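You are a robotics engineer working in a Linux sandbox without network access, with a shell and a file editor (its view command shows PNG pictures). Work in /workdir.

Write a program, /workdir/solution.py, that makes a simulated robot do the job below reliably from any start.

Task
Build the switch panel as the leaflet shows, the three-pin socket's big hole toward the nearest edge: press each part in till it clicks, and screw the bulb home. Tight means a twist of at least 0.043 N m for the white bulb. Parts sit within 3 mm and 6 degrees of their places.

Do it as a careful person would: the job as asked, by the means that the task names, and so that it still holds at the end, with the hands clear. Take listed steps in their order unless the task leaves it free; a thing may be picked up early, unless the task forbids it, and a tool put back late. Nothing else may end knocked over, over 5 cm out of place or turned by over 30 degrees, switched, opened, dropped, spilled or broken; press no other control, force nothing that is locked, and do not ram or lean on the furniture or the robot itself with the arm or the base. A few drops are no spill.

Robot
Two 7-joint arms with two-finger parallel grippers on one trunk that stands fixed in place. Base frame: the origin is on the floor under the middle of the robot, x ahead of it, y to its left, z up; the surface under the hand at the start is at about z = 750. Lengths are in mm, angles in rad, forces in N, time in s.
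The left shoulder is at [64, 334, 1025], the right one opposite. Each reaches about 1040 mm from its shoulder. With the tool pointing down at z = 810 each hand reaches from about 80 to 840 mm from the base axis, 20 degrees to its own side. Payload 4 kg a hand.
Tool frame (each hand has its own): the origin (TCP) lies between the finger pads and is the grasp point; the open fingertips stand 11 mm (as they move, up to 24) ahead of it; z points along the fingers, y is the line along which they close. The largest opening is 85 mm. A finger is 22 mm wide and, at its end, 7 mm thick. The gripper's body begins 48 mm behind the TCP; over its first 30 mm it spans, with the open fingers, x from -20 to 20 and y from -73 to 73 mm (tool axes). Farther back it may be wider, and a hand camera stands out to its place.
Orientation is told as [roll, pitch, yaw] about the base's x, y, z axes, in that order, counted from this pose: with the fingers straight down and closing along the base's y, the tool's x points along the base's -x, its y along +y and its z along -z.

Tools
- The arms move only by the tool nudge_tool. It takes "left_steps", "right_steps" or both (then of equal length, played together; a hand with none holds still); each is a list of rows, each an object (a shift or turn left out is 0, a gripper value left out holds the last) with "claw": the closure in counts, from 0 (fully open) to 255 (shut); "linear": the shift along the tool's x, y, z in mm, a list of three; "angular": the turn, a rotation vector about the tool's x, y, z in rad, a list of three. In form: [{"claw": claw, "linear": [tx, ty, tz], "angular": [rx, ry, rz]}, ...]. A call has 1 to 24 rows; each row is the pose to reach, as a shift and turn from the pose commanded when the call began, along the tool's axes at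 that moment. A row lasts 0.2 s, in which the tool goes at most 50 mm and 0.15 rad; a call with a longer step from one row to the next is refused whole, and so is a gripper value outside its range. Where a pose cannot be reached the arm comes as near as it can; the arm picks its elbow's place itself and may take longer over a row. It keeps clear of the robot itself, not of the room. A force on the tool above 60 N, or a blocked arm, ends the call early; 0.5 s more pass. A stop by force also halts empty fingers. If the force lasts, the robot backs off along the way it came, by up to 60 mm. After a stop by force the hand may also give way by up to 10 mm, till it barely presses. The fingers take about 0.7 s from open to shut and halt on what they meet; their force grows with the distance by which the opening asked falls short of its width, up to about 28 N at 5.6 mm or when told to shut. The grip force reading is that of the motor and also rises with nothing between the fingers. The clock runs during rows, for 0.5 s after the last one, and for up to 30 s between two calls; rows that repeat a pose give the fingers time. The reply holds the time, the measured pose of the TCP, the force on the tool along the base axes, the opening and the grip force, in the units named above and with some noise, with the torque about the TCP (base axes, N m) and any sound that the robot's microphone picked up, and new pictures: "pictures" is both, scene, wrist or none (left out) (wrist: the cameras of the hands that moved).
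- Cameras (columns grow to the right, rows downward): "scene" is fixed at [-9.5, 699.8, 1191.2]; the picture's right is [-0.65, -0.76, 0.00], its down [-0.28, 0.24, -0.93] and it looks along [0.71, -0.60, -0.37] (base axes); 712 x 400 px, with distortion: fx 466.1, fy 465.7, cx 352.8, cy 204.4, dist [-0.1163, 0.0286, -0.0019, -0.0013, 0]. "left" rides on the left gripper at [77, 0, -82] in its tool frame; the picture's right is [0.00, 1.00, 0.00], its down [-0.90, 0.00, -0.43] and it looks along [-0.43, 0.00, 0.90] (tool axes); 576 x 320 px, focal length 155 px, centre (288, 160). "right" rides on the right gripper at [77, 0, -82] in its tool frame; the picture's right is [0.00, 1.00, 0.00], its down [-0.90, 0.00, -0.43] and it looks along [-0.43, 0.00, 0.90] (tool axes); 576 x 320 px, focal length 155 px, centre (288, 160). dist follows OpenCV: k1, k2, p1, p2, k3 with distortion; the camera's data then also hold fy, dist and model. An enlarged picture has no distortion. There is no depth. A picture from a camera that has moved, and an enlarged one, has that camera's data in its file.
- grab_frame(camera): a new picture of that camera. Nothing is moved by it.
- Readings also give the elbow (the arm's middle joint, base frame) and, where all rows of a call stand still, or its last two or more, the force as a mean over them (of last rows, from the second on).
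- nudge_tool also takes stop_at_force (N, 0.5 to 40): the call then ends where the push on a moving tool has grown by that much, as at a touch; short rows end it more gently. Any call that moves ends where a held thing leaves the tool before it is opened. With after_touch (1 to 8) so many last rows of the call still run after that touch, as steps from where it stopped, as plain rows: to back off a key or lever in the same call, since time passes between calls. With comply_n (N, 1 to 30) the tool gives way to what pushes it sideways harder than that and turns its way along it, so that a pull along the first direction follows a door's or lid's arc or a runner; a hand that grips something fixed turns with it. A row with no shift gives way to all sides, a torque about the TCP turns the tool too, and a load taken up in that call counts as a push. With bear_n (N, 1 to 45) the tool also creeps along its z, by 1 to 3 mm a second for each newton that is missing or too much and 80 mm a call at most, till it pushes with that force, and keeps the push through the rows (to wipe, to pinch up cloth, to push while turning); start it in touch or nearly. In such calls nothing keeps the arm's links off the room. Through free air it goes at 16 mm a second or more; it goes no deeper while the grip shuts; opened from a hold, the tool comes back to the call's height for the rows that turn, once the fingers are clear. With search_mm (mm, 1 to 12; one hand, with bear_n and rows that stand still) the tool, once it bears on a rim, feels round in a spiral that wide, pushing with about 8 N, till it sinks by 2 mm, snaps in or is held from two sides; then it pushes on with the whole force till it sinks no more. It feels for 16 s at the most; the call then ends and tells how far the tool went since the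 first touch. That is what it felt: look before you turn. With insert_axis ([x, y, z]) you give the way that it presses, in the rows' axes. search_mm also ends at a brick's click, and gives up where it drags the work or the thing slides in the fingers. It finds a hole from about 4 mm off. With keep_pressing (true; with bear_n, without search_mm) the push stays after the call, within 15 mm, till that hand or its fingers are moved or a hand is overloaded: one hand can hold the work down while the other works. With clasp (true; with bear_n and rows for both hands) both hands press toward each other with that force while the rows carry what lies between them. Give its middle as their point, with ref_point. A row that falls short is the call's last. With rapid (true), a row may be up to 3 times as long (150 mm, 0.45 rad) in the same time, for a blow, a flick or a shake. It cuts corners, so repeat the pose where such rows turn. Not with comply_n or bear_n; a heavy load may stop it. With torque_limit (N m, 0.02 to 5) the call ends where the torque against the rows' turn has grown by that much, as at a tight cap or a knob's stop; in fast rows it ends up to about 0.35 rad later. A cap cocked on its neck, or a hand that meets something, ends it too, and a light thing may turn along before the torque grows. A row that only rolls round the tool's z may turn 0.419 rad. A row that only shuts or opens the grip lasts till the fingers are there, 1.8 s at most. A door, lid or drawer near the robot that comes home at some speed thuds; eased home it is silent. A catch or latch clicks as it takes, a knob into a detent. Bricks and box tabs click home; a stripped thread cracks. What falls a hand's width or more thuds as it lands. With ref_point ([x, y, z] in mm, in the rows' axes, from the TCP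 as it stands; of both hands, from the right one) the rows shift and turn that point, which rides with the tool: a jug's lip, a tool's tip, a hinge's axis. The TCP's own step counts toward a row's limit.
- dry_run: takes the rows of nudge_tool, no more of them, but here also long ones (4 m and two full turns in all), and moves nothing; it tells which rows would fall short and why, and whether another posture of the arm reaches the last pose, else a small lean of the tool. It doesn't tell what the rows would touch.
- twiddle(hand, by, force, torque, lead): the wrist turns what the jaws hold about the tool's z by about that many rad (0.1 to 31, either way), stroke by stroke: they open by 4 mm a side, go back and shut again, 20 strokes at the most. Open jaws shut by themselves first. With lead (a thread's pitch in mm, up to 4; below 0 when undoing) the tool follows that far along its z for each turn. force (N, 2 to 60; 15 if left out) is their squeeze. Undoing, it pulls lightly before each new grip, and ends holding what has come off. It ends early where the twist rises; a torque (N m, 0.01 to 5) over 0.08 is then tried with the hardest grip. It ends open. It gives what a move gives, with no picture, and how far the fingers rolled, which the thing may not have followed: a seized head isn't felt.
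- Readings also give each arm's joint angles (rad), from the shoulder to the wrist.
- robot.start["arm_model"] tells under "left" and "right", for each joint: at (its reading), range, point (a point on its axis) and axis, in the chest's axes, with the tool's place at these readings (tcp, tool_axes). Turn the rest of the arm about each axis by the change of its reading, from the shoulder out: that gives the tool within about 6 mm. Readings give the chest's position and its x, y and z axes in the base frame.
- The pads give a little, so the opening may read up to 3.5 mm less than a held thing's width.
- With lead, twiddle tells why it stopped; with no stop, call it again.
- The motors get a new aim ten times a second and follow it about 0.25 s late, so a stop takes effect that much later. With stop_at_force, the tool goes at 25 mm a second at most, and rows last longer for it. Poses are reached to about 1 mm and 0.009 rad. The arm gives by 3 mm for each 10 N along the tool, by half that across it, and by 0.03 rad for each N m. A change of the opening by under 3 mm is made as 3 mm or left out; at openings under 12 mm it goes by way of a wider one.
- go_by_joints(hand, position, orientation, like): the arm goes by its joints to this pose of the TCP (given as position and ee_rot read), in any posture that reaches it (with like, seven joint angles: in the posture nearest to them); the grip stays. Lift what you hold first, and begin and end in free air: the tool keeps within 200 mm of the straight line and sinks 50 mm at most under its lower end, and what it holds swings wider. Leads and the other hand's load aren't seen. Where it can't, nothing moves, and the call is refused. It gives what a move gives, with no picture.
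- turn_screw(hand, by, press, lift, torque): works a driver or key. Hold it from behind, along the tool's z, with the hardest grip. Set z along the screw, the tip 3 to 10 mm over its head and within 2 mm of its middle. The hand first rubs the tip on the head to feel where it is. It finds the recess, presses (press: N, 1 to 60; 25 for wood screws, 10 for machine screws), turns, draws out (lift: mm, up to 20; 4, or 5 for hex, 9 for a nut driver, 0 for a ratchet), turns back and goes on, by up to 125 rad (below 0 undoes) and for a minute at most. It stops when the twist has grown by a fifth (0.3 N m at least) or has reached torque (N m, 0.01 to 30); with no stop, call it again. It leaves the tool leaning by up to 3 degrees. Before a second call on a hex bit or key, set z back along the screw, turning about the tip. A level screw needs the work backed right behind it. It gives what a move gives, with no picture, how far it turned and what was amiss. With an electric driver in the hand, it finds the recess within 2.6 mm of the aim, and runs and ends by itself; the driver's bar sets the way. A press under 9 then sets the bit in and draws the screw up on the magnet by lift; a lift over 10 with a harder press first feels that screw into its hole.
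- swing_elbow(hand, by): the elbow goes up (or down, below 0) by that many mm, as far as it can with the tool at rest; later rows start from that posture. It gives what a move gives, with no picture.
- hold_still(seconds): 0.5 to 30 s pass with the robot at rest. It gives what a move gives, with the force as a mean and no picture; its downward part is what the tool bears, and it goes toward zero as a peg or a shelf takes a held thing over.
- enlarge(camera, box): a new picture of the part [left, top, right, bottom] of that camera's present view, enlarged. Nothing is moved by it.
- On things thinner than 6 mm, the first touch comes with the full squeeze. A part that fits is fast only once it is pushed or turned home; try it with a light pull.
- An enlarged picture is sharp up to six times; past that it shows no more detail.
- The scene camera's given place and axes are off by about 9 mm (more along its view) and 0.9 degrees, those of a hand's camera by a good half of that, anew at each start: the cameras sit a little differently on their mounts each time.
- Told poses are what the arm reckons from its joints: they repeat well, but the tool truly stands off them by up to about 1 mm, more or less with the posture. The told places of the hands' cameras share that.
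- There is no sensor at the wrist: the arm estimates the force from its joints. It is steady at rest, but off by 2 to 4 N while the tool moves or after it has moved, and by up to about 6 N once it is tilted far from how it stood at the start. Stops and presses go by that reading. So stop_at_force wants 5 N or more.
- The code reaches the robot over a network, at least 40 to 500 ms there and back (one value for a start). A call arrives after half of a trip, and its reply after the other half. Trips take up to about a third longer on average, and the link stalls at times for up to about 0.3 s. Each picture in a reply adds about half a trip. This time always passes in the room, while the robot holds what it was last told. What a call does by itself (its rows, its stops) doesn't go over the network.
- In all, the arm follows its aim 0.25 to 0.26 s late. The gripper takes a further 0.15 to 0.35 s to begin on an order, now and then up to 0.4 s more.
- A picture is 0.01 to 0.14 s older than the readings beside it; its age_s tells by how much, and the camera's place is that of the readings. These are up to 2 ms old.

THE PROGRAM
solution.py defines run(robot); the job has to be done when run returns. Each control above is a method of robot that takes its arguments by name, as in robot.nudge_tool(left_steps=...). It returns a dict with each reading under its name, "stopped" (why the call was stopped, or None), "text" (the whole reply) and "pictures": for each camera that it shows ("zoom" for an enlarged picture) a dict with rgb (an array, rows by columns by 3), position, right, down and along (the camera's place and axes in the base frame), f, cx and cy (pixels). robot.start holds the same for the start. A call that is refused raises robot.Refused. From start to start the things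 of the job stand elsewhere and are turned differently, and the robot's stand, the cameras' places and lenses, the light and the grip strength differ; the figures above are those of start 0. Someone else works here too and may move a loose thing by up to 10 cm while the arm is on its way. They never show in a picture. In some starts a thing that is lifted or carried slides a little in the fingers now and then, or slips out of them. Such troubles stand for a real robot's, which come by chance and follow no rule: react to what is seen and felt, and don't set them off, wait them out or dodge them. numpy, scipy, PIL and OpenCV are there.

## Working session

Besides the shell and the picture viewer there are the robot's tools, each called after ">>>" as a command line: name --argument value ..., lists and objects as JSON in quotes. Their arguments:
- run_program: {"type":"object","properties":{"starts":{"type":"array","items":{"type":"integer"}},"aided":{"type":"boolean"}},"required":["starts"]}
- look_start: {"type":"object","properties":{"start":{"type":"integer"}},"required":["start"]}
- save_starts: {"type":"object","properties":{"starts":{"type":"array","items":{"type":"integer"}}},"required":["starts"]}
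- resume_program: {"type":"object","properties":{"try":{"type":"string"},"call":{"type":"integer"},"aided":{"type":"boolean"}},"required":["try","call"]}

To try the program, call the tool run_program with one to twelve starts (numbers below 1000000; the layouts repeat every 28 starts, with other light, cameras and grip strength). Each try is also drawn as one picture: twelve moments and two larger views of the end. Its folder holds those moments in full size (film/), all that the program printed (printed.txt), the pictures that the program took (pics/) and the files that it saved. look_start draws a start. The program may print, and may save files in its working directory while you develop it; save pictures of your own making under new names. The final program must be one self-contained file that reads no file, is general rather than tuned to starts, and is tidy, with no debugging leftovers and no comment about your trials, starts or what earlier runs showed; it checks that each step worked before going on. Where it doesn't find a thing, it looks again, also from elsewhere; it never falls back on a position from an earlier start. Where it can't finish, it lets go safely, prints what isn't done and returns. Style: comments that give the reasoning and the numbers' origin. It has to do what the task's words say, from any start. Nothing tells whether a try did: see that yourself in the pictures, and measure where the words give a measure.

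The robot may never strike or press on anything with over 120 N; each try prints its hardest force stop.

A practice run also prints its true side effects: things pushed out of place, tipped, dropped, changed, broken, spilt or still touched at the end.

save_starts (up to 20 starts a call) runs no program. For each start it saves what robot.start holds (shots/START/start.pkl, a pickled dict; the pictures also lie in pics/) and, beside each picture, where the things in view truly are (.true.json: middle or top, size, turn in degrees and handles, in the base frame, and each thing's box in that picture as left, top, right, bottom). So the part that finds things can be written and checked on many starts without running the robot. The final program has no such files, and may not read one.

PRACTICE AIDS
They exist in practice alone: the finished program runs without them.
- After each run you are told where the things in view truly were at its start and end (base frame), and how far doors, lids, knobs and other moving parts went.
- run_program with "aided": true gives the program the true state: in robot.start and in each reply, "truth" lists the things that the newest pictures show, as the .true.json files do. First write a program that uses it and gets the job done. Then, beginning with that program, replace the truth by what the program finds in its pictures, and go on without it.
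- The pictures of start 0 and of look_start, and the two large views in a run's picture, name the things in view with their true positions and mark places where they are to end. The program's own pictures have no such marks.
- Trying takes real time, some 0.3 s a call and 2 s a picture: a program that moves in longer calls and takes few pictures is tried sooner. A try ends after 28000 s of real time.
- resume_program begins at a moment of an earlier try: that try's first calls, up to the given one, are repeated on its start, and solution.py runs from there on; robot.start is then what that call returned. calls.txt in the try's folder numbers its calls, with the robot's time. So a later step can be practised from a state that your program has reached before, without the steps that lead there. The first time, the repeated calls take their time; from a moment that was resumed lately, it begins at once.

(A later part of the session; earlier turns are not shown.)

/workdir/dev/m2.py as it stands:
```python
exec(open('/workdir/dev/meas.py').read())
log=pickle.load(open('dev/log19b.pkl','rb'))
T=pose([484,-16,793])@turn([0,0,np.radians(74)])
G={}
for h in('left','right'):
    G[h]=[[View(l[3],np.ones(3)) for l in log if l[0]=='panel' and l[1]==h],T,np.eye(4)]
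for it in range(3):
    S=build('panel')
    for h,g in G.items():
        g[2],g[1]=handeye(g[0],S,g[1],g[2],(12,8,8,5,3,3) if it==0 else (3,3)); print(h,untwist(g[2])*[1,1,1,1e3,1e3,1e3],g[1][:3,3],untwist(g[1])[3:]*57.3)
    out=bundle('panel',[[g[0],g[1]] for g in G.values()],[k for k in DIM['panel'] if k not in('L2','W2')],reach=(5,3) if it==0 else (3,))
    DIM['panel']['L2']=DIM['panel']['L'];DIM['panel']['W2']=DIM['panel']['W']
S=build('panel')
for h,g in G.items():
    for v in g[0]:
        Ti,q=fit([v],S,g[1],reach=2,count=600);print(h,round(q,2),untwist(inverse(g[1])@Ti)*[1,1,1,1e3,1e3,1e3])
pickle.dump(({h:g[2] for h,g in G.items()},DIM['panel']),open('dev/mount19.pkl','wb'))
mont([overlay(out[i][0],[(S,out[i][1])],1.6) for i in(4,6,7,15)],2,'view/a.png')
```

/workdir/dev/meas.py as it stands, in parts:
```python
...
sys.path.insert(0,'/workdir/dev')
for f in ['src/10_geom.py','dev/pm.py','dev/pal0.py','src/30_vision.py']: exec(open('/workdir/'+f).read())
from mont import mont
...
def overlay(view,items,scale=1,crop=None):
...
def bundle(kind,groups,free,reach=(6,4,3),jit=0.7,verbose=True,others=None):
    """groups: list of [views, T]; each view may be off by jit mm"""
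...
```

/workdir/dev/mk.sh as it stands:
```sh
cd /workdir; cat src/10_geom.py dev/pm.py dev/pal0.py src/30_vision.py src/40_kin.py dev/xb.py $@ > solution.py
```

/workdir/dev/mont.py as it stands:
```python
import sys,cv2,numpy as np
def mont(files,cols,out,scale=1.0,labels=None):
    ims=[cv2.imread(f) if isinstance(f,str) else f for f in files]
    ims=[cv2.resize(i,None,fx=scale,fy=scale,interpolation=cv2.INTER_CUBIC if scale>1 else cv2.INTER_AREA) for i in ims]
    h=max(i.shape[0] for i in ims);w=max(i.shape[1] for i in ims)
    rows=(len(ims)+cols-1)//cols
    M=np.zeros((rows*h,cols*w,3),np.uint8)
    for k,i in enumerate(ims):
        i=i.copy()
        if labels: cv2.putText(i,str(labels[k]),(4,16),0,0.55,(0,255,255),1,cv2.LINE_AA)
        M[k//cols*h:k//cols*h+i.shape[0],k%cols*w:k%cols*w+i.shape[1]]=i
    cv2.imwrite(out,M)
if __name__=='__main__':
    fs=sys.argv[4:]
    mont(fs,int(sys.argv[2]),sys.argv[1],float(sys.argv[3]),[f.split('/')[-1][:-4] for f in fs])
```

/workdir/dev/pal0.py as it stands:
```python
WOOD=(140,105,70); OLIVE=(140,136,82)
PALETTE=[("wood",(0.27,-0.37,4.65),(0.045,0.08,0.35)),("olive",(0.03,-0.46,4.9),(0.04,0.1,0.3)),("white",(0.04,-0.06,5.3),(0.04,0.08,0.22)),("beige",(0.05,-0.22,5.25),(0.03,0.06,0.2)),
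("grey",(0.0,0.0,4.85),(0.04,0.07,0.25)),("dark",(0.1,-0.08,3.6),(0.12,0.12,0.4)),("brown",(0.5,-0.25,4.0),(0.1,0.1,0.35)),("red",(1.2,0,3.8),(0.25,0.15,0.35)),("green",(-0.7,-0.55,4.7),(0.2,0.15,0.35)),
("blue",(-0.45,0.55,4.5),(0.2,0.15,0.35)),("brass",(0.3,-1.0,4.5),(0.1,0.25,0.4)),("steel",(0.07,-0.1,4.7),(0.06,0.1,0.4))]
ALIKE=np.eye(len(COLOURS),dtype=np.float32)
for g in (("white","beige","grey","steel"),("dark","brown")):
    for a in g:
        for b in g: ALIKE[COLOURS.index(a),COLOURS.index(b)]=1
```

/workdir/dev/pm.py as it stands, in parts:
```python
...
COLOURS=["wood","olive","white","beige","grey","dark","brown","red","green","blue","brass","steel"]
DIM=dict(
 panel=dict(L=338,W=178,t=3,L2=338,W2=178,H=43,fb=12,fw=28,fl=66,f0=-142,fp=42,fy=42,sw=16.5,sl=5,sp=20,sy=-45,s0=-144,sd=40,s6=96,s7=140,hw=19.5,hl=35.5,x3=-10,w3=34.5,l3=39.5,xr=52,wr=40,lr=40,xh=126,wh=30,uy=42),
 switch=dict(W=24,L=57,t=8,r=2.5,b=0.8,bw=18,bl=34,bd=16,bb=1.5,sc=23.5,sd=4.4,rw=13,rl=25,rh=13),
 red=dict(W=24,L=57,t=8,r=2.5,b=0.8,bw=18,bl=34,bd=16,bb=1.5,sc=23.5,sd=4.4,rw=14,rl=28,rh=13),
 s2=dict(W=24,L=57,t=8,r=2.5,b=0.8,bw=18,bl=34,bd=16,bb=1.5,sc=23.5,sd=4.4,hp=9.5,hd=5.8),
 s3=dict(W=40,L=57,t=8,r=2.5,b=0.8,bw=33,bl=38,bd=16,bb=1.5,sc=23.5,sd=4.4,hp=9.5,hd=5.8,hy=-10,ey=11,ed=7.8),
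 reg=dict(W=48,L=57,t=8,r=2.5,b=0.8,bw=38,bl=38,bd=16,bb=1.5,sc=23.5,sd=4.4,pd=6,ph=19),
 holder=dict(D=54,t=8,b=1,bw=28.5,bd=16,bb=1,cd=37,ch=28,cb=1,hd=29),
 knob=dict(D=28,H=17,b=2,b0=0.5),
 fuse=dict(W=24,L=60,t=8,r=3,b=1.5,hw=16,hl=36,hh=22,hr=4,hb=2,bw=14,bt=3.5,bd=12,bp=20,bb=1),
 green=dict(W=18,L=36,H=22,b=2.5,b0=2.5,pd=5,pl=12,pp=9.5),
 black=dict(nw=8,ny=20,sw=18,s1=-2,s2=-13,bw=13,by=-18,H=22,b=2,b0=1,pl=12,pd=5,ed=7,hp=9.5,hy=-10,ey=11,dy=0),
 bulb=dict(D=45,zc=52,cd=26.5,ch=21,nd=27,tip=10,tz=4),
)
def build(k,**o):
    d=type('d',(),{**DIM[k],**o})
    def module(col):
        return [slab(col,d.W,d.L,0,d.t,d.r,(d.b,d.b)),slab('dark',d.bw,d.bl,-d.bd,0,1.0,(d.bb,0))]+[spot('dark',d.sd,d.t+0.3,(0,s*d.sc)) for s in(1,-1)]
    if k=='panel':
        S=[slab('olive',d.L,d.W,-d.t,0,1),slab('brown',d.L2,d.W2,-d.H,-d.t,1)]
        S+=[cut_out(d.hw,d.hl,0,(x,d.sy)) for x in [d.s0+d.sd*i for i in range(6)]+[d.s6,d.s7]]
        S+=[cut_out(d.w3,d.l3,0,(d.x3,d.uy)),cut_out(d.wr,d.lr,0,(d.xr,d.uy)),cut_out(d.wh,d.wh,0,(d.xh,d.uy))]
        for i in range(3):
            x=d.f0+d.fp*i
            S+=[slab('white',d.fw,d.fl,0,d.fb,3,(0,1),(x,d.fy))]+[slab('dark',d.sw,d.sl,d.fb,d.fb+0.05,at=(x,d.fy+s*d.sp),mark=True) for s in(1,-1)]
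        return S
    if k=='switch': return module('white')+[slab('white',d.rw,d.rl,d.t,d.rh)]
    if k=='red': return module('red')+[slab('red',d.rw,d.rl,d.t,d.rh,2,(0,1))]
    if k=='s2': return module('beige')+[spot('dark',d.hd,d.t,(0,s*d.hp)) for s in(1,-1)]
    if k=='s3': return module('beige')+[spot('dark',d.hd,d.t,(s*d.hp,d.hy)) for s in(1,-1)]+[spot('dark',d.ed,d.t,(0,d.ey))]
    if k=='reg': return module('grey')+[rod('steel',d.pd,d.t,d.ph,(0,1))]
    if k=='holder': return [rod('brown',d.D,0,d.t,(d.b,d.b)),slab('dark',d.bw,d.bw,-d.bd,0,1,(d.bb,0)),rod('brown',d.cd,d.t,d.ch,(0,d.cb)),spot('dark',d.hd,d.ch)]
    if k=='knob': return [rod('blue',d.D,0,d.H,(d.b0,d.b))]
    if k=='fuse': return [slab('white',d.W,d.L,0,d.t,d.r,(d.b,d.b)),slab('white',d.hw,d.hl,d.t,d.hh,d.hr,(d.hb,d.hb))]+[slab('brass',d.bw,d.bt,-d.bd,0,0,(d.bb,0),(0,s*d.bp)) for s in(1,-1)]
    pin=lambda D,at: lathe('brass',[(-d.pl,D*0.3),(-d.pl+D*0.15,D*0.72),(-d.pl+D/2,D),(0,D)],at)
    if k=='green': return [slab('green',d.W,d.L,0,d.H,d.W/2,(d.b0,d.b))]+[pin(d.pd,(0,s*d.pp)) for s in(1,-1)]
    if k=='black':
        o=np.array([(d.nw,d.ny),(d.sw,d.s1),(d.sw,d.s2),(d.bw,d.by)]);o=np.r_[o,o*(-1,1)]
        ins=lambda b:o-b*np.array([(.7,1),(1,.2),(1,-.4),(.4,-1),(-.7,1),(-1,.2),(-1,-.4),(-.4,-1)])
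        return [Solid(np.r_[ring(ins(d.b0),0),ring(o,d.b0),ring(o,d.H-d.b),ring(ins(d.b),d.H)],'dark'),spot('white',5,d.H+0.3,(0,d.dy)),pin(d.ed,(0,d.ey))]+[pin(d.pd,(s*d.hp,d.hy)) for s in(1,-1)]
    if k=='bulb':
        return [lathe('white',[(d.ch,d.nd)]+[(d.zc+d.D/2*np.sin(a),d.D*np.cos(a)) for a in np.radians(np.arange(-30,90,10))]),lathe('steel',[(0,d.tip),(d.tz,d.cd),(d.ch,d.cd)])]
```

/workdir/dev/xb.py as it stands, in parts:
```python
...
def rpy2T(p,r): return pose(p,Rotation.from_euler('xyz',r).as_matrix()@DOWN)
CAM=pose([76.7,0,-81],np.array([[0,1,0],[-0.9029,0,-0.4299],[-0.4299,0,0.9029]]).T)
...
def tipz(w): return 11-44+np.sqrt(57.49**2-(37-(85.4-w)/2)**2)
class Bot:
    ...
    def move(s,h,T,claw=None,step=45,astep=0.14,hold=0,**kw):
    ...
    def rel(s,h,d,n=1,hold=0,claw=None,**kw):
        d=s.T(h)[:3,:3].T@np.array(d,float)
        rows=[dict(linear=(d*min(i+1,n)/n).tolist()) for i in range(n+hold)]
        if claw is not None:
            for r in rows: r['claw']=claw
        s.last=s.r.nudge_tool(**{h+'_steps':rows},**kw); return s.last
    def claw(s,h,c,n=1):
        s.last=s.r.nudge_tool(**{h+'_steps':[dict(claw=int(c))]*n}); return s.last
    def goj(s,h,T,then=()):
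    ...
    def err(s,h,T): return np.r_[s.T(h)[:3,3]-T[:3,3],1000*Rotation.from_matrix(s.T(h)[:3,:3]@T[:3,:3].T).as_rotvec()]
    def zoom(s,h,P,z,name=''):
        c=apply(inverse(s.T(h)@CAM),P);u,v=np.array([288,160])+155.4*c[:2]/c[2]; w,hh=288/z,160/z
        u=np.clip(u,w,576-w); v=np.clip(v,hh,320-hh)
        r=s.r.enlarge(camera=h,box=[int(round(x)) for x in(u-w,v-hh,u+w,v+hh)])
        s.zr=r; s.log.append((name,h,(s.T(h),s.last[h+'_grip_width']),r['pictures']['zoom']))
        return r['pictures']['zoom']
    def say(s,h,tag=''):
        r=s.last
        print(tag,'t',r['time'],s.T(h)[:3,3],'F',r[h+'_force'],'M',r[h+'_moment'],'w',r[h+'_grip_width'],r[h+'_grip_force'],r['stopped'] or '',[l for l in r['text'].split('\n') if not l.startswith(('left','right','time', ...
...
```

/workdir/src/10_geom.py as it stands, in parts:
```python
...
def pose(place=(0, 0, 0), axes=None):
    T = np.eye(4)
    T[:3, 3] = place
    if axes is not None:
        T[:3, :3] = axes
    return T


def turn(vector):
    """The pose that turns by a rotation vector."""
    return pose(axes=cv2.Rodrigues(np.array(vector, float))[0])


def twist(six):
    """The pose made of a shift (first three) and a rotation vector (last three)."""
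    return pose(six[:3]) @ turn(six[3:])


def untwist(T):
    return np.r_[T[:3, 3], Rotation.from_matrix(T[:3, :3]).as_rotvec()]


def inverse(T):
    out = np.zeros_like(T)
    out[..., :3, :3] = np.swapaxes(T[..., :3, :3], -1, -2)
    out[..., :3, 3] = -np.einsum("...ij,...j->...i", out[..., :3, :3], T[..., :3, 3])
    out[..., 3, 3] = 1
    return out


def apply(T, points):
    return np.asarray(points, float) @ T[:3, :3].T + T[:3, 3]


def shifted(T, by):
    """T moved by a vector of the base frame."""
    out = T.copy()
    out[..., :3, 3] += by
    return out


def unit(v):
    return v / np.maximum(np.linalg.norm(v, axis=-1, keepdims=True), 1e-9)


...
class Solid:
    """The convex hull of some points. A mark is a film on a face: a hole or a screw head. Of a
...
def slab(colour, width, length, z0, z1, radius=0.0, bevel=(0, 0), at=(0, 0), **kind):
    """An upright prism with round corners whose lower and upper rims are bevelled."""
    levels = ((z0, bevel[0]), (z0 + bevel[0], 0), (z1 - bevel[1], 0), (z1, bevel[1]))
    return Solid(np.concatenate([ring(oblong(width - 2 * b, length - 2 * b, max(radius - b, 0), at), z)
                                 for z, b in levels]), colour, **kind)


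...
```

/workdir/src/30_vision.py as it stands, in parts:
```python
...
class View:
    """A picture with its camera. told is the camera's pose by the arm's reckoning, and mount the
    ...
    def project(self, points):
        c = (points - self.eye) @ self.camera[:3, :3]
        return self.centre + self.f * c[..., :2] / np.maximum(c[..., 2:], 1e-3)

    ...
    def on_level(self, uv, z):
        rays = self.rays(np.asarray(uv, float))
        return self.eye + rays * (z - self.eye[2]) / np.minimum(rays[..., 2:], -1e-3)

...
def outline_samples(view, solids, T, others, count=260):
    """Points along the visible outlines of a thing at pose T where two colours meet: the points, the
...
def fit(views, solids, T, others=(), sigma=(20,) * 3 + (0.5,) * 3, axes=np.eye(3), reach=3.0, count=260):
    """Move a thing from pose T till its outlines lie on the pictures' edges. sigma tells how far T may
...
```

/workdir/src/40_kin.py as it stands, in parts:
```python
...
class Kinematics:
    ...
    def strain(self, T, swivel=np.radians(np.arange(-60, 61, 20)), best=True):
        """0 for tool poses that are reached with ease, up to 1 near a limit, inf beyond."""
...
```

View /workdir/view/a.png

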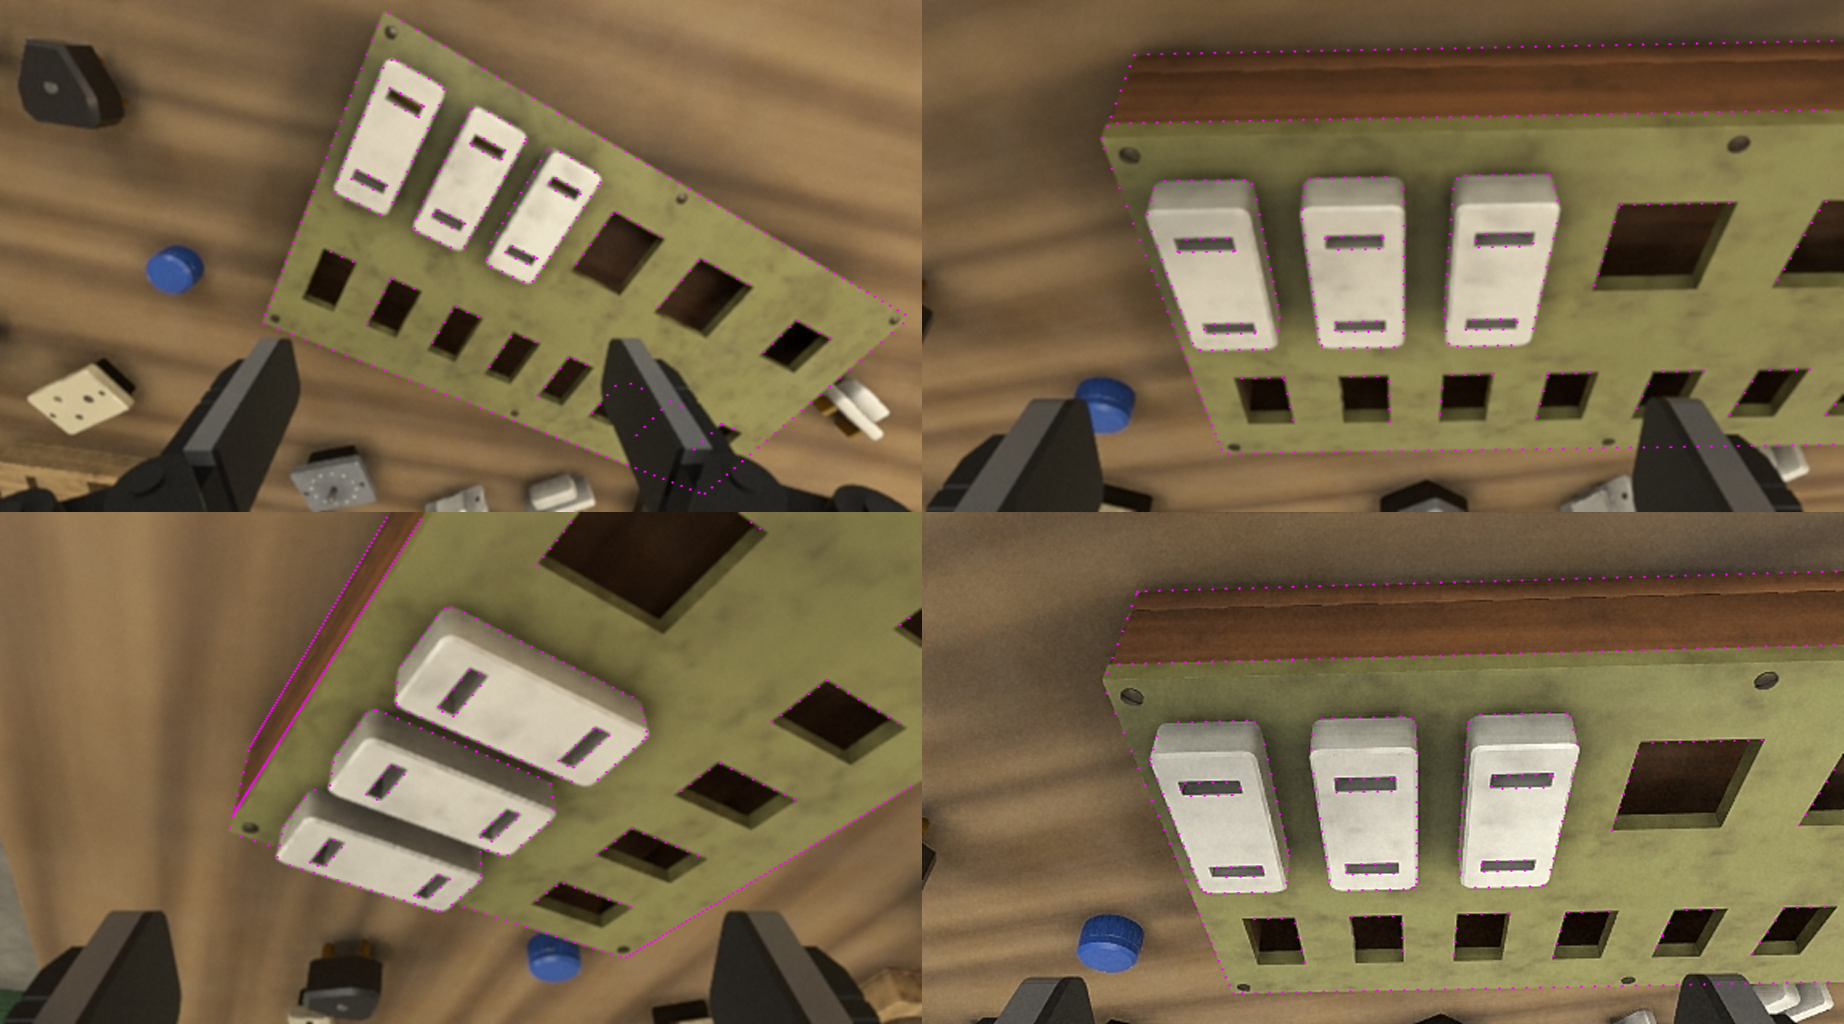

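```bash
cd /workdir; python3 - <<'E'
import re
s=open('dev/pm.py').read()
s=re.sub(r" panel=dict\(.*\),\n"," panel=dict(L=340,W=180,t=7,L2=340,W2=180,H=42,fb=13,fw=28,fl=66,f0=-146,fp=42,fy=42,sw=16,sl=5.2,sp=20,sy=-46,s0=-145,sd=40,s6=95,s7=140,hw=19.5,hl=36,x3=-10,w3=35,l3=40.5,xr=52,wr=40.5,lr=40.5,xh=126,wh=30,uy=42),\n",s)
open('dev/pm.py','w').write(s)
s=open('dev/m2.py').read()
s=s.replace("[k for k in DIM['panel'] if k not in('L2','W2')]","'L W t H fb fw fl sw sl hw hl w3 l3 wr lr wh'.split()").replace("for v in g[0]:","for v in g[0][:0]:")
open('dev/m2.py','w').write(s)
E
python3 dev/m2.py | tail -3
cat > dev/m3.py <<'E'
exec(open('/workdir/dev/meas.py').read())
log=pickle.load(open('dev/log19.pkl','rb'));M,_=pickle.load(open('dev/mount19.pkl','rb'))
V=[View(l[3],np.ones(3),M[l[1]]) for l in log]
def P(x,y,z,yaw,tilt=0): return pose([x,y,z])@turn([0,0,np.radians(yaw)])@turn([0,np.radians(tilt),0])
def ctr(i,uv,z): return V[i].on_level(np.array(uv,float),z)
c7=ctr(7,(300,178),784);c15=ctr(15,(255,175),759);c20=ctr(20,(320,185),772.5)
G=dict(knob=([4,5,6],P(521,-272,750,0)),black=([7,8,9,10],P(c7[0],c7[1],762,93)),s2=([11,12,13,14],P(409,-379,766,13)),green=([15,16,17,18],P(c15[0],c15[1],759,106,90)),
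 bulb=([19,20,21],pose(c20)@turn([0,0,np.radians(-60)])@turn([0,np.radians(76),0])@pose([0,0,-52])),s3=([22,23,24],P(636,-337,766,38)),reg=([28,29,30],P(690,-152,766,-154)),holder=([31],P(929,-410,766,23)),red=([26,27,32],P(821,-350,762,-32,80)),
 switch=([33,34,35,36],P(517,325,762,-47,-80)),fuse=([37,38,39,40],P(537,223,762,152,90)))
ims=[];out={}
for k,(idx,T) in G.items():
    S=build(k);vs=[V[i] for i in idx];best=[]
    for a in ([0,180] if k!='bulb' else range(0,360,20)):
        c=apply(T,[0,0,52 if k=='bulb' else 0])
        T1=pose(c)@turn([0,0,np.radians(a)])@pose(-c)@T
        T1,q=fit(vs,S,T1,reach=8,sigma=(10,10,3,.05,.05,.3));T1,q=fit(vs,S,T1,reach=4,sigma=(10,10,3,.05,.05,.3));best.append((q,a,T1))
    q,a,T=max(best,key=lambda b:b[0]);print(k,round(q,2),a,T[:3,3],T[:3,2]);out[k]=(idx,T)
    ims+=[overlay(v,[(S,T)],1,300) for v in vs[:2]]
pickle.dump(out,open('dev/g19.pkl','wb'))
mont(ims,7,'view/a.png')
E
python3 dev/m3.py
```

```text
left [-0.356 -0.656 -0.262 -1.841 15.844 -3.047] [483.891 -16.43  791.816] [ 0.073  0.054 74.447]
right [ 0.703 -6.583  7.028  6.496 -1.224  4.038] [483.393 -15.455 791.861] [ 0.118  0.172 74.413]
panel {'L': 339.91, 'W': 179.91, 't': 6.78, 'H': 39.05, 'fb': 12.81, 'fw': 27.74, 'fl': 65.76, 'sw': 16.15, 'sl': 5.25, 'hw': 19.36, 'hl': 36.21, 'w3': 34.65, 'l3': 40.6, 'wr': 40.52, 'lr': 40.2, 'wh': 30.0} med 0.09
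knob 0.92 180 [ 520.871 -271.607  749.577] [-0.003  0.024  1.   ]
black 0.57 0 [ 413.916 -305.903  762.282] [0.059 0.002 0.998]
s2 0.85 0 [ 408.228 -378.379  765.368] [0.014 0.005 1.   ]
green 0.74 0 [ 535.806 -478.094  758.621] [-0.251  0.968  0.007]
bulb 0.61 40 [ 588.356 -400.877  760.321] [ 0.795 -0.563  0.224]
s3 0.63 0 [ 635.828 -336.946  765.45 ] [0.004 0.004 1.   ]
reg 0.68 180 [ 690.054 -152.092  765.445] [0.006 0.003 1.   ]
holder 0.63 180 [ 926.427 -410.089  766.558] [-0.013  0.009  1.   ]
red 0.86 180 [ 818.959 -348.452  761.614] [-0.834  0.529  0.157]
switch 0.8 0 [516.46  324.665 761.029] [-0.672  0.717  0.188]
fuse 0.6 0 [541.578 220.061 761.388] [-0.879  0.477  0.007]
```

View /workdir/view/a.png

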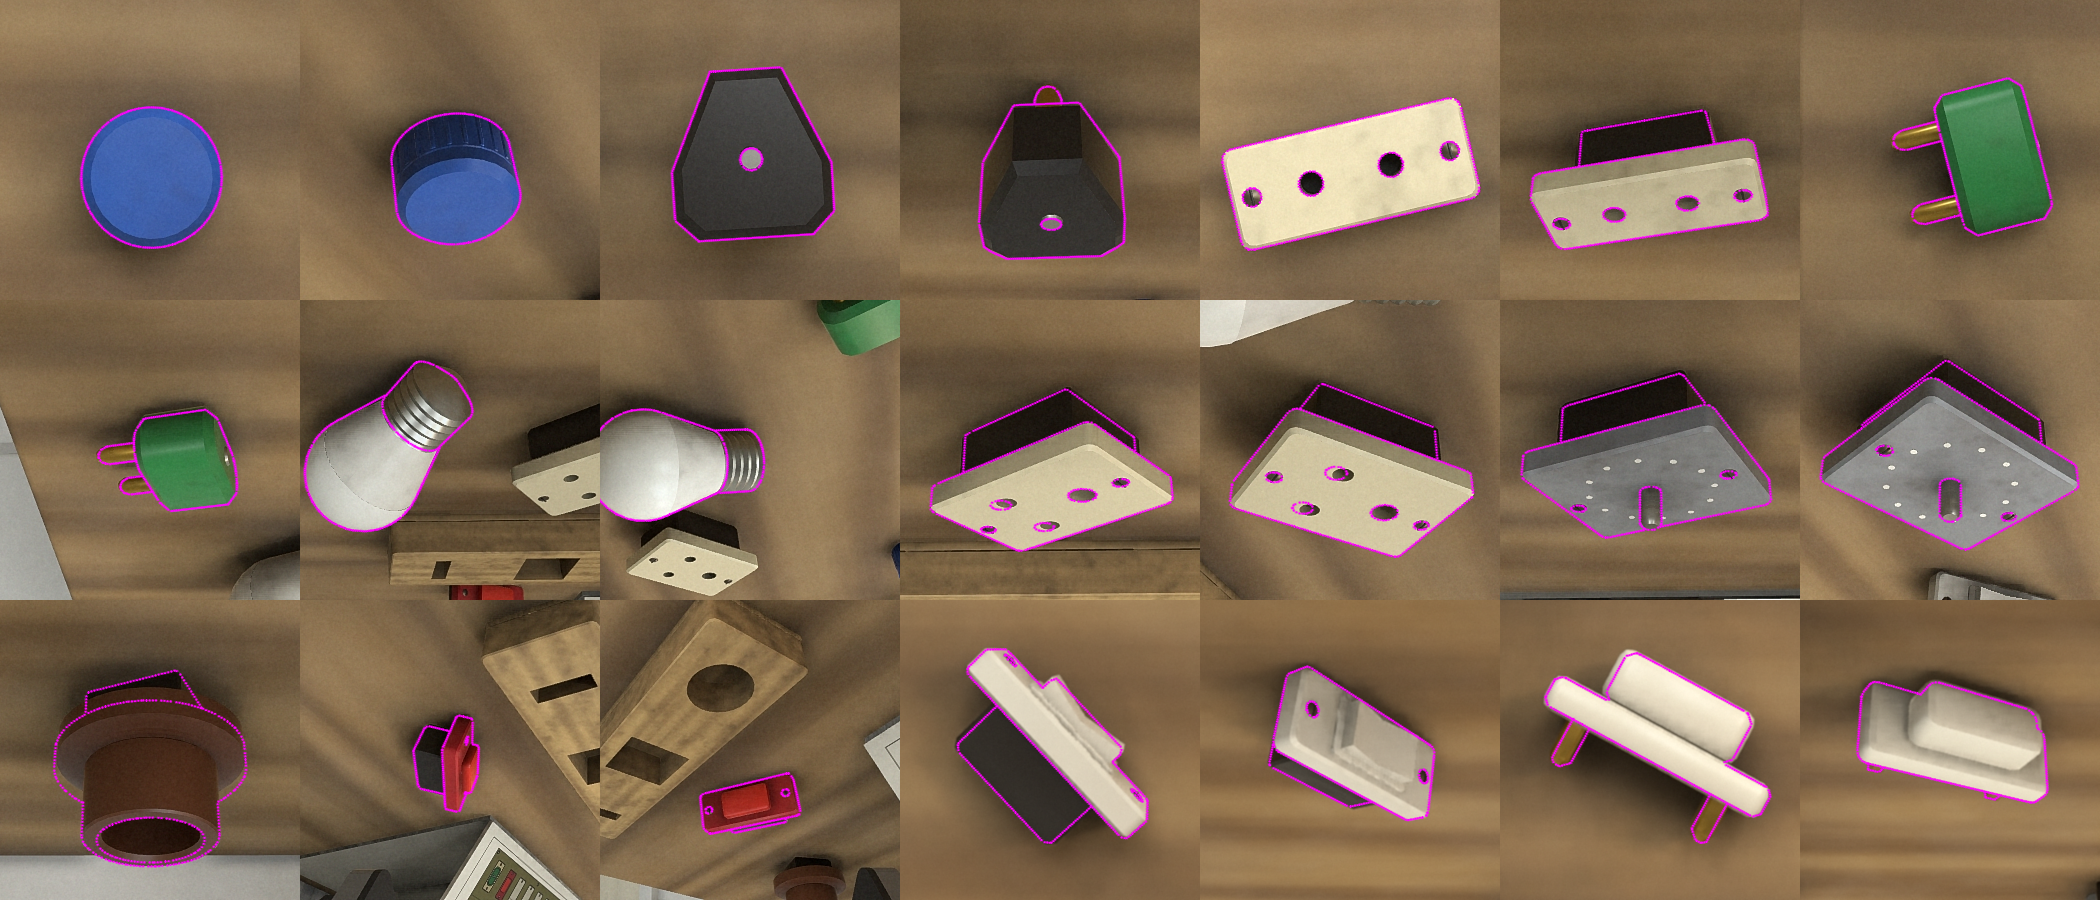

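```bash
cd /workdir; cat > dev/m4.py <<'E'
exec(open('/workdir/dev/meas.py').read())
log=pickle.load(open('dev/log19.pkl','rb'));M,_=pickle.load(open('dev/mount19.pkl','rb'))
V=[View(l[3],np.ones(3),M[l[1]]) for l in log]
G=pickle.load(open('dev/g19.pkl','rb'))
DIM['s3'].update(hy=-8,hp=9.5);DIM['holder'].update(t=10);DIM['fuse'].update(t=9,hh=22.5,bd=11.5);DIM['s2'].update(sc=24);DIM['bulb'].update(tip=14,tz=4)
FIX=dict(knob='',black='ey',s2='',green='',bulb='',s3='',reg='',holder='D bd bb b cb',red='W L sd b r bb',switch='',fuse='')
ims=[]
for k,(idx,T) in G.items():
    o=bundle(k,[[[V[i] for i in idx],T]],[f for f in DIM[k] if f not in FIX[k].split()],reach=(9,6,4,3),jit=0.5)
    print('   ',o[0][1][:3,3],o[0][1][:3,2])
    ims+=[overlay(v,[(build(k),T)],1,300) for v,T in o[-2:]]
mont(ims,7,'view/a.png')
E
time python3 dev/m4.py
```

```text
knob {'D': 27.99, 'H': 17.11, 'b': 2.44, 'b0': 0.31} med 0.12
    [ 520.805 -271.191  750.185] [ 0.    -0.005  1.   ]
black {'nw': 7.99, 'ny': 20.45, 'sw': 17.99, 's1': -1.57, 's2': -12.46, 'bw': 12.93, 'by': -17.53, 'H': 20.63, 'b': 2.46, 'b0': 1.18, 'pl': 15.14, 'pd': 4.84, 'ed': 7.09, 'hp': 8.44, 'hy': -7.96, 'dy': 0.46} med 0.11
    [ 415.47  -305.916  763.706] [-0.002  0.005  1.   ]
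s2 {'W': 24.08, 'L': 56.98, 't': 7.79, 'r': 2.62, 'b': 0.83, 'bw': 19.42, 'bl': 34.93, 'bd': 16.11, 'bb': 1.7, 'sc': 23.46, 'sd': 4.52, 'hp': 9.49, 'hd': 5.75} med 0.09
    [ 408.321 -378.319  766.004] [ 0.    -0.001  1.   ]
green {'W': 18.44, 'L': 36.54, 'H': 22.11, 'b': 2.77, 'b0': 2.82, 'pd': 4.87, 'pl': 12.73, 'pp': 9.45} med 0.24
    [ 535.682 -478.178  757.643] [-0.251  0.968  0.005]
bulb {'D': 44.96, 'zc': 51.07, 'cd': 25.51, 'ch': 20.68, 'nd': 25.62, 'tip': 13.42, 'tz': 2.79} med 0.1
    [ 588.73  -401.332  761.3  ] [ 0.8   -0.562  0.208]
s3 {'W': 40.15, 'L': 57.32, 't': 7.54, 'r': 2.94, 'b': 0.76, 'bw': 33.92, 'bl': 39.77, 'bd': 18.26, 'bb': 3.35, 'sc': 23.53, 'sd': 4.49, 'hp': 9.47, 'hd': 5.4, 'hy': -7.75, 'ey': 11.35, 'ed': 7.4} med 0.07
    [ 635.932 -336.806  765.751] [-0.003 -0.     1.   ]
reg {'W': 47.95, 'L': 57.02, 't': 7.55, 'r': 2.69, 'b': 0.66, 'bw': 39.52, 'bl': 39.83, 'bd': 17.8, 'bb': 2.9, 'sc': 23.48, 'sd': 4.52, 'pd': 4.34, 'ph': 19.26} med 0.1
    [ 689.809 -151.834  765.752] [0.001 0.001 1.   ]
holder {'t': 5.28, 'bw': 29.0, 'cd': 37.81, 'ch': 28.51, 'hd': 29.66} med 0.11
    [ 928.938 -409.905  764.908] [-0.008  0.003  1.   ]
red {'t': 7.63, 'bw': 18.6, 'bl': 35.68, 'bd': 16.24, 'sc': 23.56, 'rw': 16.23, 'rl': 26.91, 'rh': 12.84} med 0.15
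    [ 818.968 -348.134  761.347] [-0.832  0.524  0.181]
switch {'W': 24.14, 'L': 57.23, 't': 8.09, 'r': 2.87, 'b': 1.14, 'bw': 18.43, 'bl': 36.06, 'bd': 16.1, 'bb': 1.94, 'sc': 23.47, 'sd': 4.25, 'rw': 13.84, 'rl': 25.31, 'rh': 13.89} med 0.11
    [516.302 324.488 761.448] [-0.671  0.716  0.19 ]
fuse {'W': 23.92, 'L': 59.84, 't': 9.13, 'r': 2.96, 'b': 1.76, 'hw': 16.53, 'hl': 38.15, 'hh': 23.03, 'hr': 4.45, 'hb': 1.65, 'bw': 15.18, 'bt': 4.46, 'bd': 11.14, 'bp': 19.99, 'bb': 1.36} med 0.25
    [542.206 219.493 761.232] [-0.88   0.475 -0.001]
real	0m19.441s
user	0m35.178s
sys	0m0.092s
```

View /workdir/view/a.png

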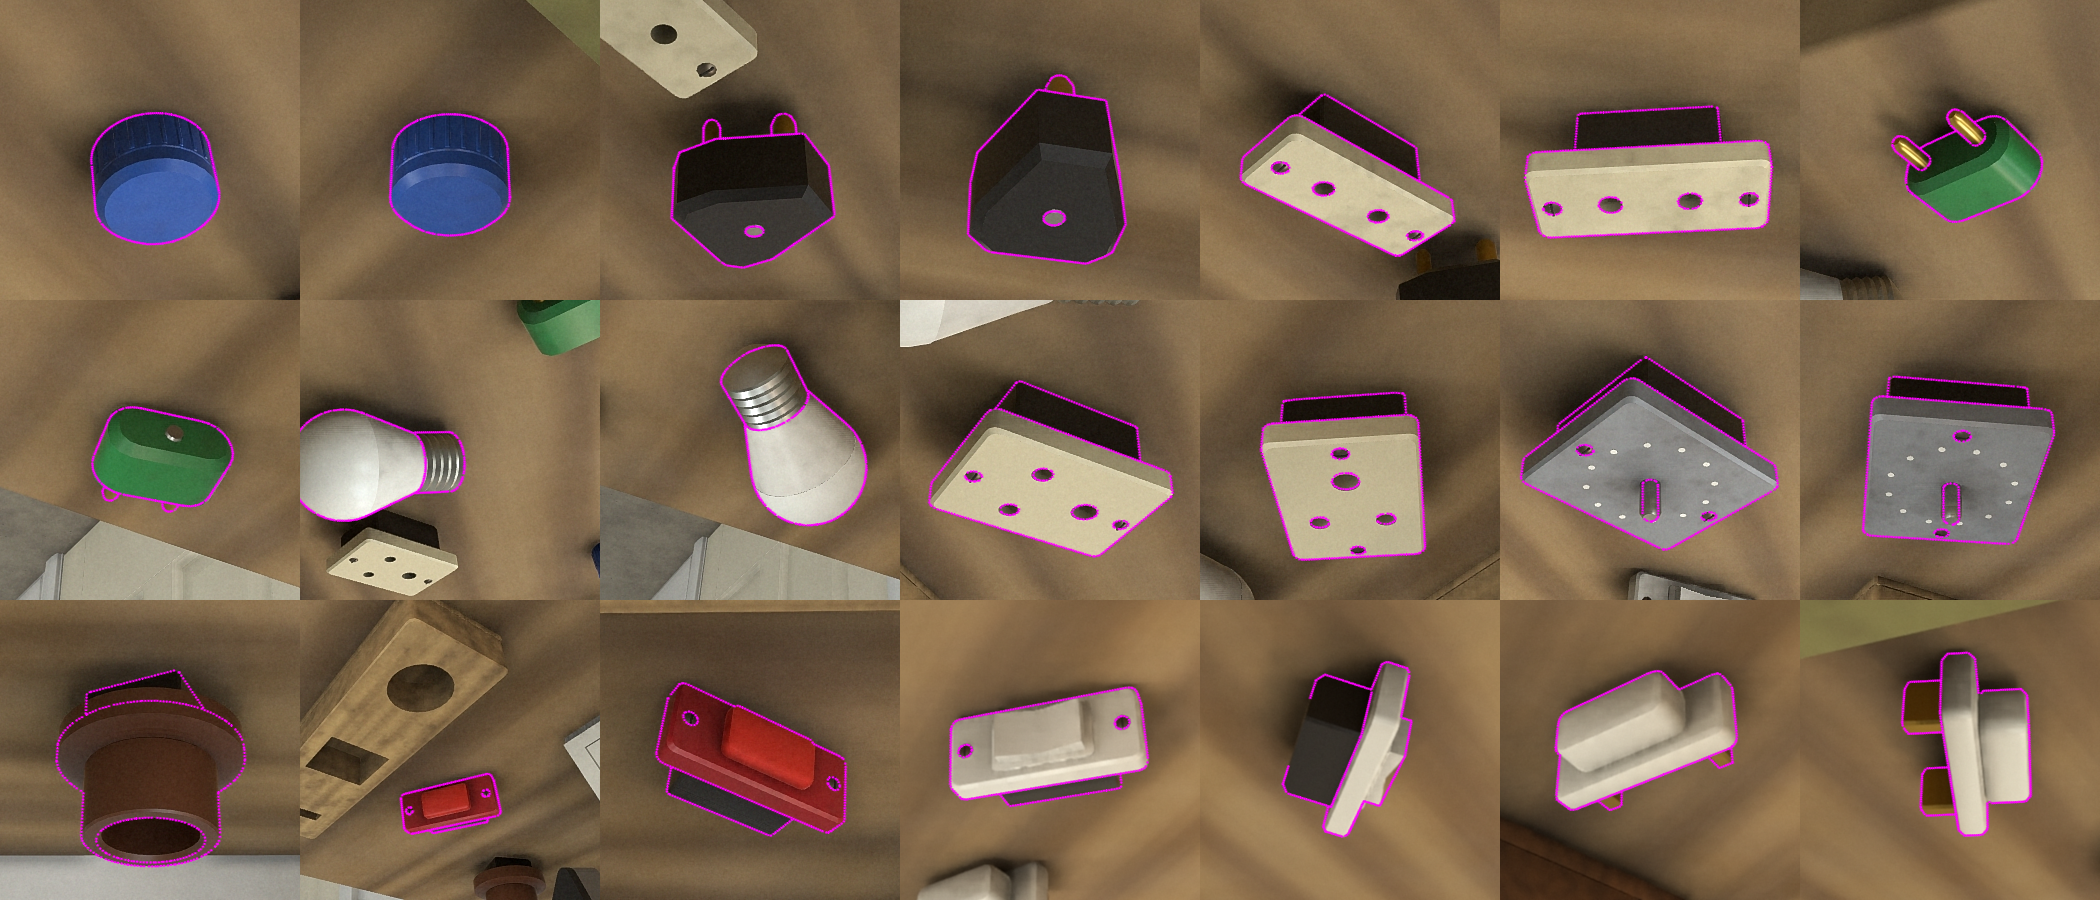

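```bash
cd /workdir; python3 - <<'E'
import re
s=open('dev/pm.py').read()
a=s.index('DIM=dict(');b=s.index('def build')
s=s[:a]+'''DIM=dict(
 panel=dict(L=340,W=180,t=7,L2=340,W2=180,H=40,fb=13,fw=27.8,fl=65.8,f0=-146,fp=42,fy=42,sw=16.1,sl=5.2,sp=20,sy=-46,s0=-145,sd=40,s6=95,s7=140,hw=19.4,hl=36.2,x3=-10,w3=34.6,l3=40.6,xr=52,wr=40.5,lr=40.5,xh=126,wh=30,uy=42),
 switch=dict(W=24,L=57,t=8,r=2.7,b=0.9,bw=18.5,bl=35.4,bd=16,bb=2,sc=23.5,sd=4.4,rw=14,rl=25,rh=13.8),
 red=dict(W=24,L=57,t=7.8,r=2.7,b=0.8,bw=18.5,bl=35.4,bd=16,bb=2,sc=23.5,sd=4.4,rw=16,rl=27,rh=13),
 s2=dict(W=24,L=57,t=7.8,r=2.7,b=0.8,bw=18.5,bl=35.4,bd=16,bb=2,sc=23.5,sd=4.5,hp=9.5,hd=5.7),
 s3=dict(W=40,L=57,t=7.8,r=2.7,b=0.8,bw=33.8,bl=39.8,bd=16,bb=2,sc=23.5,sd=4.5,hp=9.5,hd=5.6,hy=-8,ey=11,ed=7.6),
 reg=dict(W=48,L=57,t=7.8,r=2.7,b=0.8,bw=39.7,bl=39.7,bd=16,bb=2,sc=23.5,sd=4.5,pd=5.6,ph=19),
 holder=dict(D=54,t=9,b=1,bw=29.2,bd=16,bb=2,cd=38,ch=28,cb=1,hd=29),
 knob=dict(D=28,H=17,b=2.3,b0=0.3),
 fuse=dict(W=24,L=60,t=9,r=3,b=1.6,hw=16.5,hl=38,hh=23,hr=4.4,hb=1.7,bw=15,bt=4.3,bd=11,bp=20,bb=1.4),
 green=dict(W=18,L=36,H=22,b=2.6,b0=2.6,pd=4.9,pl=12.7,pp=9.5),
 black=dict(nw=8,ny=20,sw=18,s1=-2,s2=-13,bw=13,by=-18,H=21,b=2.5,b0=1.2,pl=13,pd=4.9,ed=7,hp=9.5,hy=-8,ey=11,dy=0),
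 bulb=dict(D=45,zc=51,cd=25.6,ch=20.7,nd=25.7,tip=14,tz=3),
)
'''+s[b:]
open('dev/pm.py','w').write(s)
E
cat >> dev/xb.py <<'E'
def fingers(w):
    t=tipz(w)
    S=[]
    for s in(1,-1):
        S.append(slab('dark',23,8,t-38,t+0.3,at=(0,s*(w/2+3.8))))
        S.append(Solid(np.array([(x,s*(w/2+y),t+z) for x in(-14,14) for y,z in((0,-38),(0,-55),(34,-55),(30,-42),(10,-12))]),'dark'))
    return S
def grasp(g,c,a,depth,w):
    c=unit(np.array(c,float));a=unit(np.array(a,float))
    return pose(np.array(g)+a*(depth-tipz(w)),np.array([np.cross(c,a),c,a]).T)
def counts(w): return int(np.clip(np.interp(w,[0,28.1,58.1,85.2],[228,170,80,0]),0,255))
class XBot(Bot):
    mount={'left':twist(np.array([-0.356,-0.656,-0.262,-1.841e-3,15.844e-3,-3.047e-3])),'right':twist(np.array([0.703,-6.583,7.028,6.496e-3,-1.224e-3,4.038e-3]))}
    def view(s,h,P,z,name=''):
        v=View(s.zoom(h,P,z,name),np.ones(3),s.mount[h]);v.tool=v.told@inverse(CAM);v.fingers=[(fingers(s.last[h+'_grip_width']),v.tool)];return v
    def ov(s,v,items):
        im=v.raw[...,::-1].copy()
        for i,(solids,T) in enumerate(items):
            q=outline_samples(v,solids,T,items[:i]+items[i+1:],200)
            if q is None: continue
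            for u in v.project(q[0]): cv2.circle(im,(int(u[0]*16-8),int(u[1]*16-8)),8,(255,0,255),-1,cv2.LINE_AA,4)
        s.k=getattr(s,'k',0)+1;cv2.imwrite('ov%03d.png'%s.k,im)
    def locate(s,h,k,T,z=4,sigma=(5,5,1,.02,.02,.2),reach=5,others=()):
        v=s.view(h,T[:3,3],z,k);S=build(k);T1,q=fit([v],S,T,others,sigma=sigma,reach=reach);s.ov(v,[(S,T1)])
        print('  locate',k,round(q,2),T1[:3,3],untwist(inverse(T)@T1)*[1,1,1,57,57,57]);return T1
    def inhand(s,h,k,H,z=3):
        T=s.T(h)@H;v=s.view(h,T[:3,3],z,k);S=build(k);T=v.tool@H
        T1,q=fit([v],S,T,sigma=(2,1,2,.02,.1,.02),axes=v.tool[:3,:3],reach=3);s.ov(v,[(S,T1)])
        H1=inverse(v.tool)@T1
        print('  inhand',k,round(q,2),H1[:3,3]-H[:3,3],untwist(H1@inverse(H))[3:]*57);return H1
    def pick(s,h,k,T,G,w):
        tool=T@G;pre=tool@pose([0,0,-60])
        s.goj(h,shifted(pre,[0,0,40]),[tool]);s.move(h,pre,claw=counts(w+16),hold=2)
        T=s.locate(h,k,T);tool=T@G
        s.move(h,tool,step=20,hold=1);s.say(h,'at');print(s.err(h,tool))
        s.claw(h,255);s.say(h,'shut')
        H=inverse(s.T(h))@T
        s.rel(h,[0,0,60],3,1);s.say(h,'lift')
        return s.inhand(h,k,H)
    def aim(s,h,k,H,PT,seat,above):
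        tool=PT@seat@inverse(H)
        s.goj(h,shifted(tool,[0,0,above+60]),[tool]);s.move(h,shifted(tool,[0,0,above]),hold=2)
        H=s.inhand(h,k,H)
        v=s.view(h,(PT@seat)[:3,3],1.5,'panel');S=build('panel');oth=[(build(k),v.tool@H)]+getattr(s,'inst',[])
        P1,q=fit([v],S,PT,oth,sigma=(3,3,1,.005,.005,.02),reach=3,count=500);s.ov(v,[(S,P1)]+oth)
        print('  panel',round(q,2),untwist(inverse(PT)@P1)*[1,1,1,57,57,57])
        tool=P1@seat@inverse(H)
        d=s.T(h)[:3,3]-v.tool[:3,3];print('  tool vs cam',d)
        return H,P1,tool
E
cat > dev/e2.py <<'E'
def run(robot):
    b=XBot(robot)
    PT=pose([483.6,-16,792])@turn([0,0,np.radians(74.4)])
    def P(x,y,z,zdir,xz=None):
        zd=unit(np.array(zdir,float));y_=unit(np.cross(Z,zd));return pose([x,y,z],np.array([np.cross(y_,zd),y_,zd]).T)
    h='left'
    b.goj('right',rpy2T([350,-450,1050],[0,0,0]))
    for k,T,zc,w,bd,seat in [('switch',P(516.3,324.5,761.5,[-.671,.716,.19]),4,57,16,pose([-25,-46,0])),('fuse',P(542.2,219.5,762,[-.88,.475,0]),4.5,60,11,pose([-62,42,13]))]:
        # part x points down; approach from -x leaning 20 deg from the vertical towards +z
        tilt=np.radians(60 if k=='switch' else 65)
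        G=grasp([0,0,zc],[0,1,0],[np.sin(tilt),0,-np.cos(tilt)],5,w)
        print('cam side',G[:3,0],'tool',(T@G)[:3,2])
        if G[2,0]<0: G=G@turn([0,0,np.pi])
        H=b.pick(h,k,T,G,w)
        U=pose([620,520,750+bd])@turn([0,0,0.2]) if k=='switch' else pose([560,420,750+bd])@turn([0,0,0.9])
        tool=U@inverse(H);print('strain',b.kin[h].strain(tool[None]))
        b.rel(h,[0,0,100],3)
        b.goj(h,shifted(tool,[0,0,120]),[tool]);b.move(h,shifted(tool,[0,0,15]),hold=2)
        H=b.inhand(h,k,H);tool=U@inverse(H)
        b.move(h,shifted(tool,[0,0,4]),hold=2);b.say(h,'above');print(b.err(h,tool))
        b.rel(h,[0,0,-8],8,stop_at_force=5);b.say(h,'touch');print(b.err(h,tool))
        b.claw(h,counts(w+14));b.say(h,'open')
        b.move(h,b.T(h)@pose([0,0,-50]),hold=1)
        U=b.locate(h,k,U)
        b.rel(h,[0,0,100],3)
        G=grasp([0,0,zc],[0,1,0],[0,0,-1],zc-1,w)
        if (U@G)[0,0]>0: G=G@turn([0,0,np.pi])
        H=b.pick(h,k,U,G,w)
        b.rel(h,[0,0,80],3)
        H,P1,tool=b.aim(h,k,H,PT,seat,bd+8)
        b.move(h,shifted(tool,[0,0,bd+2]),hold=2);print(b.err(h,tool))
        for i in range(bd//2+6):
            b.rel(h,[0,0,-2],1,2);b.say(h,'in');print('      ',b.err(h,tool))
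            if b.last[h+'_force'][2]>25:break
        b.claw(h,counts(w+10));b.say(h,'open')
        b.rel(h,[0,0,50],3,1)
        b.locate(h,k,P1@seat,sigma=(3,3,5,.1,.1,.1),others=[(build('panel'),P1)])
        b.claw(h,255)
        top=14 if k=='switch' else 23
        tool=P1@seat@grasp([0,0,top],G[:3,1],[0,0,-1],0,0)
        b.move(h,shifted(tool,[0,0,6]),hold=2)
        for i in range(10):
            b.rel(h,[0,0,-2],1,2);b.say(h,'press');print('      ',b.err(h,tool))
            if b.last[h+'_force'][2]>28:break
        b.rel(h,[0,0,60],3,1);b.claw(h,60)
        b.locate(h,k,P1@seat,sigma=(3,3,5,.1,.1,.1),others=[(build('panel'),P1)])
        b.rel(h,[0,0,80],3)
    pickle.dump(b.log,open('log.pkl','wb'))
E
sh dev/mk.sh dev/e2.py
```

```text
(no output)
```

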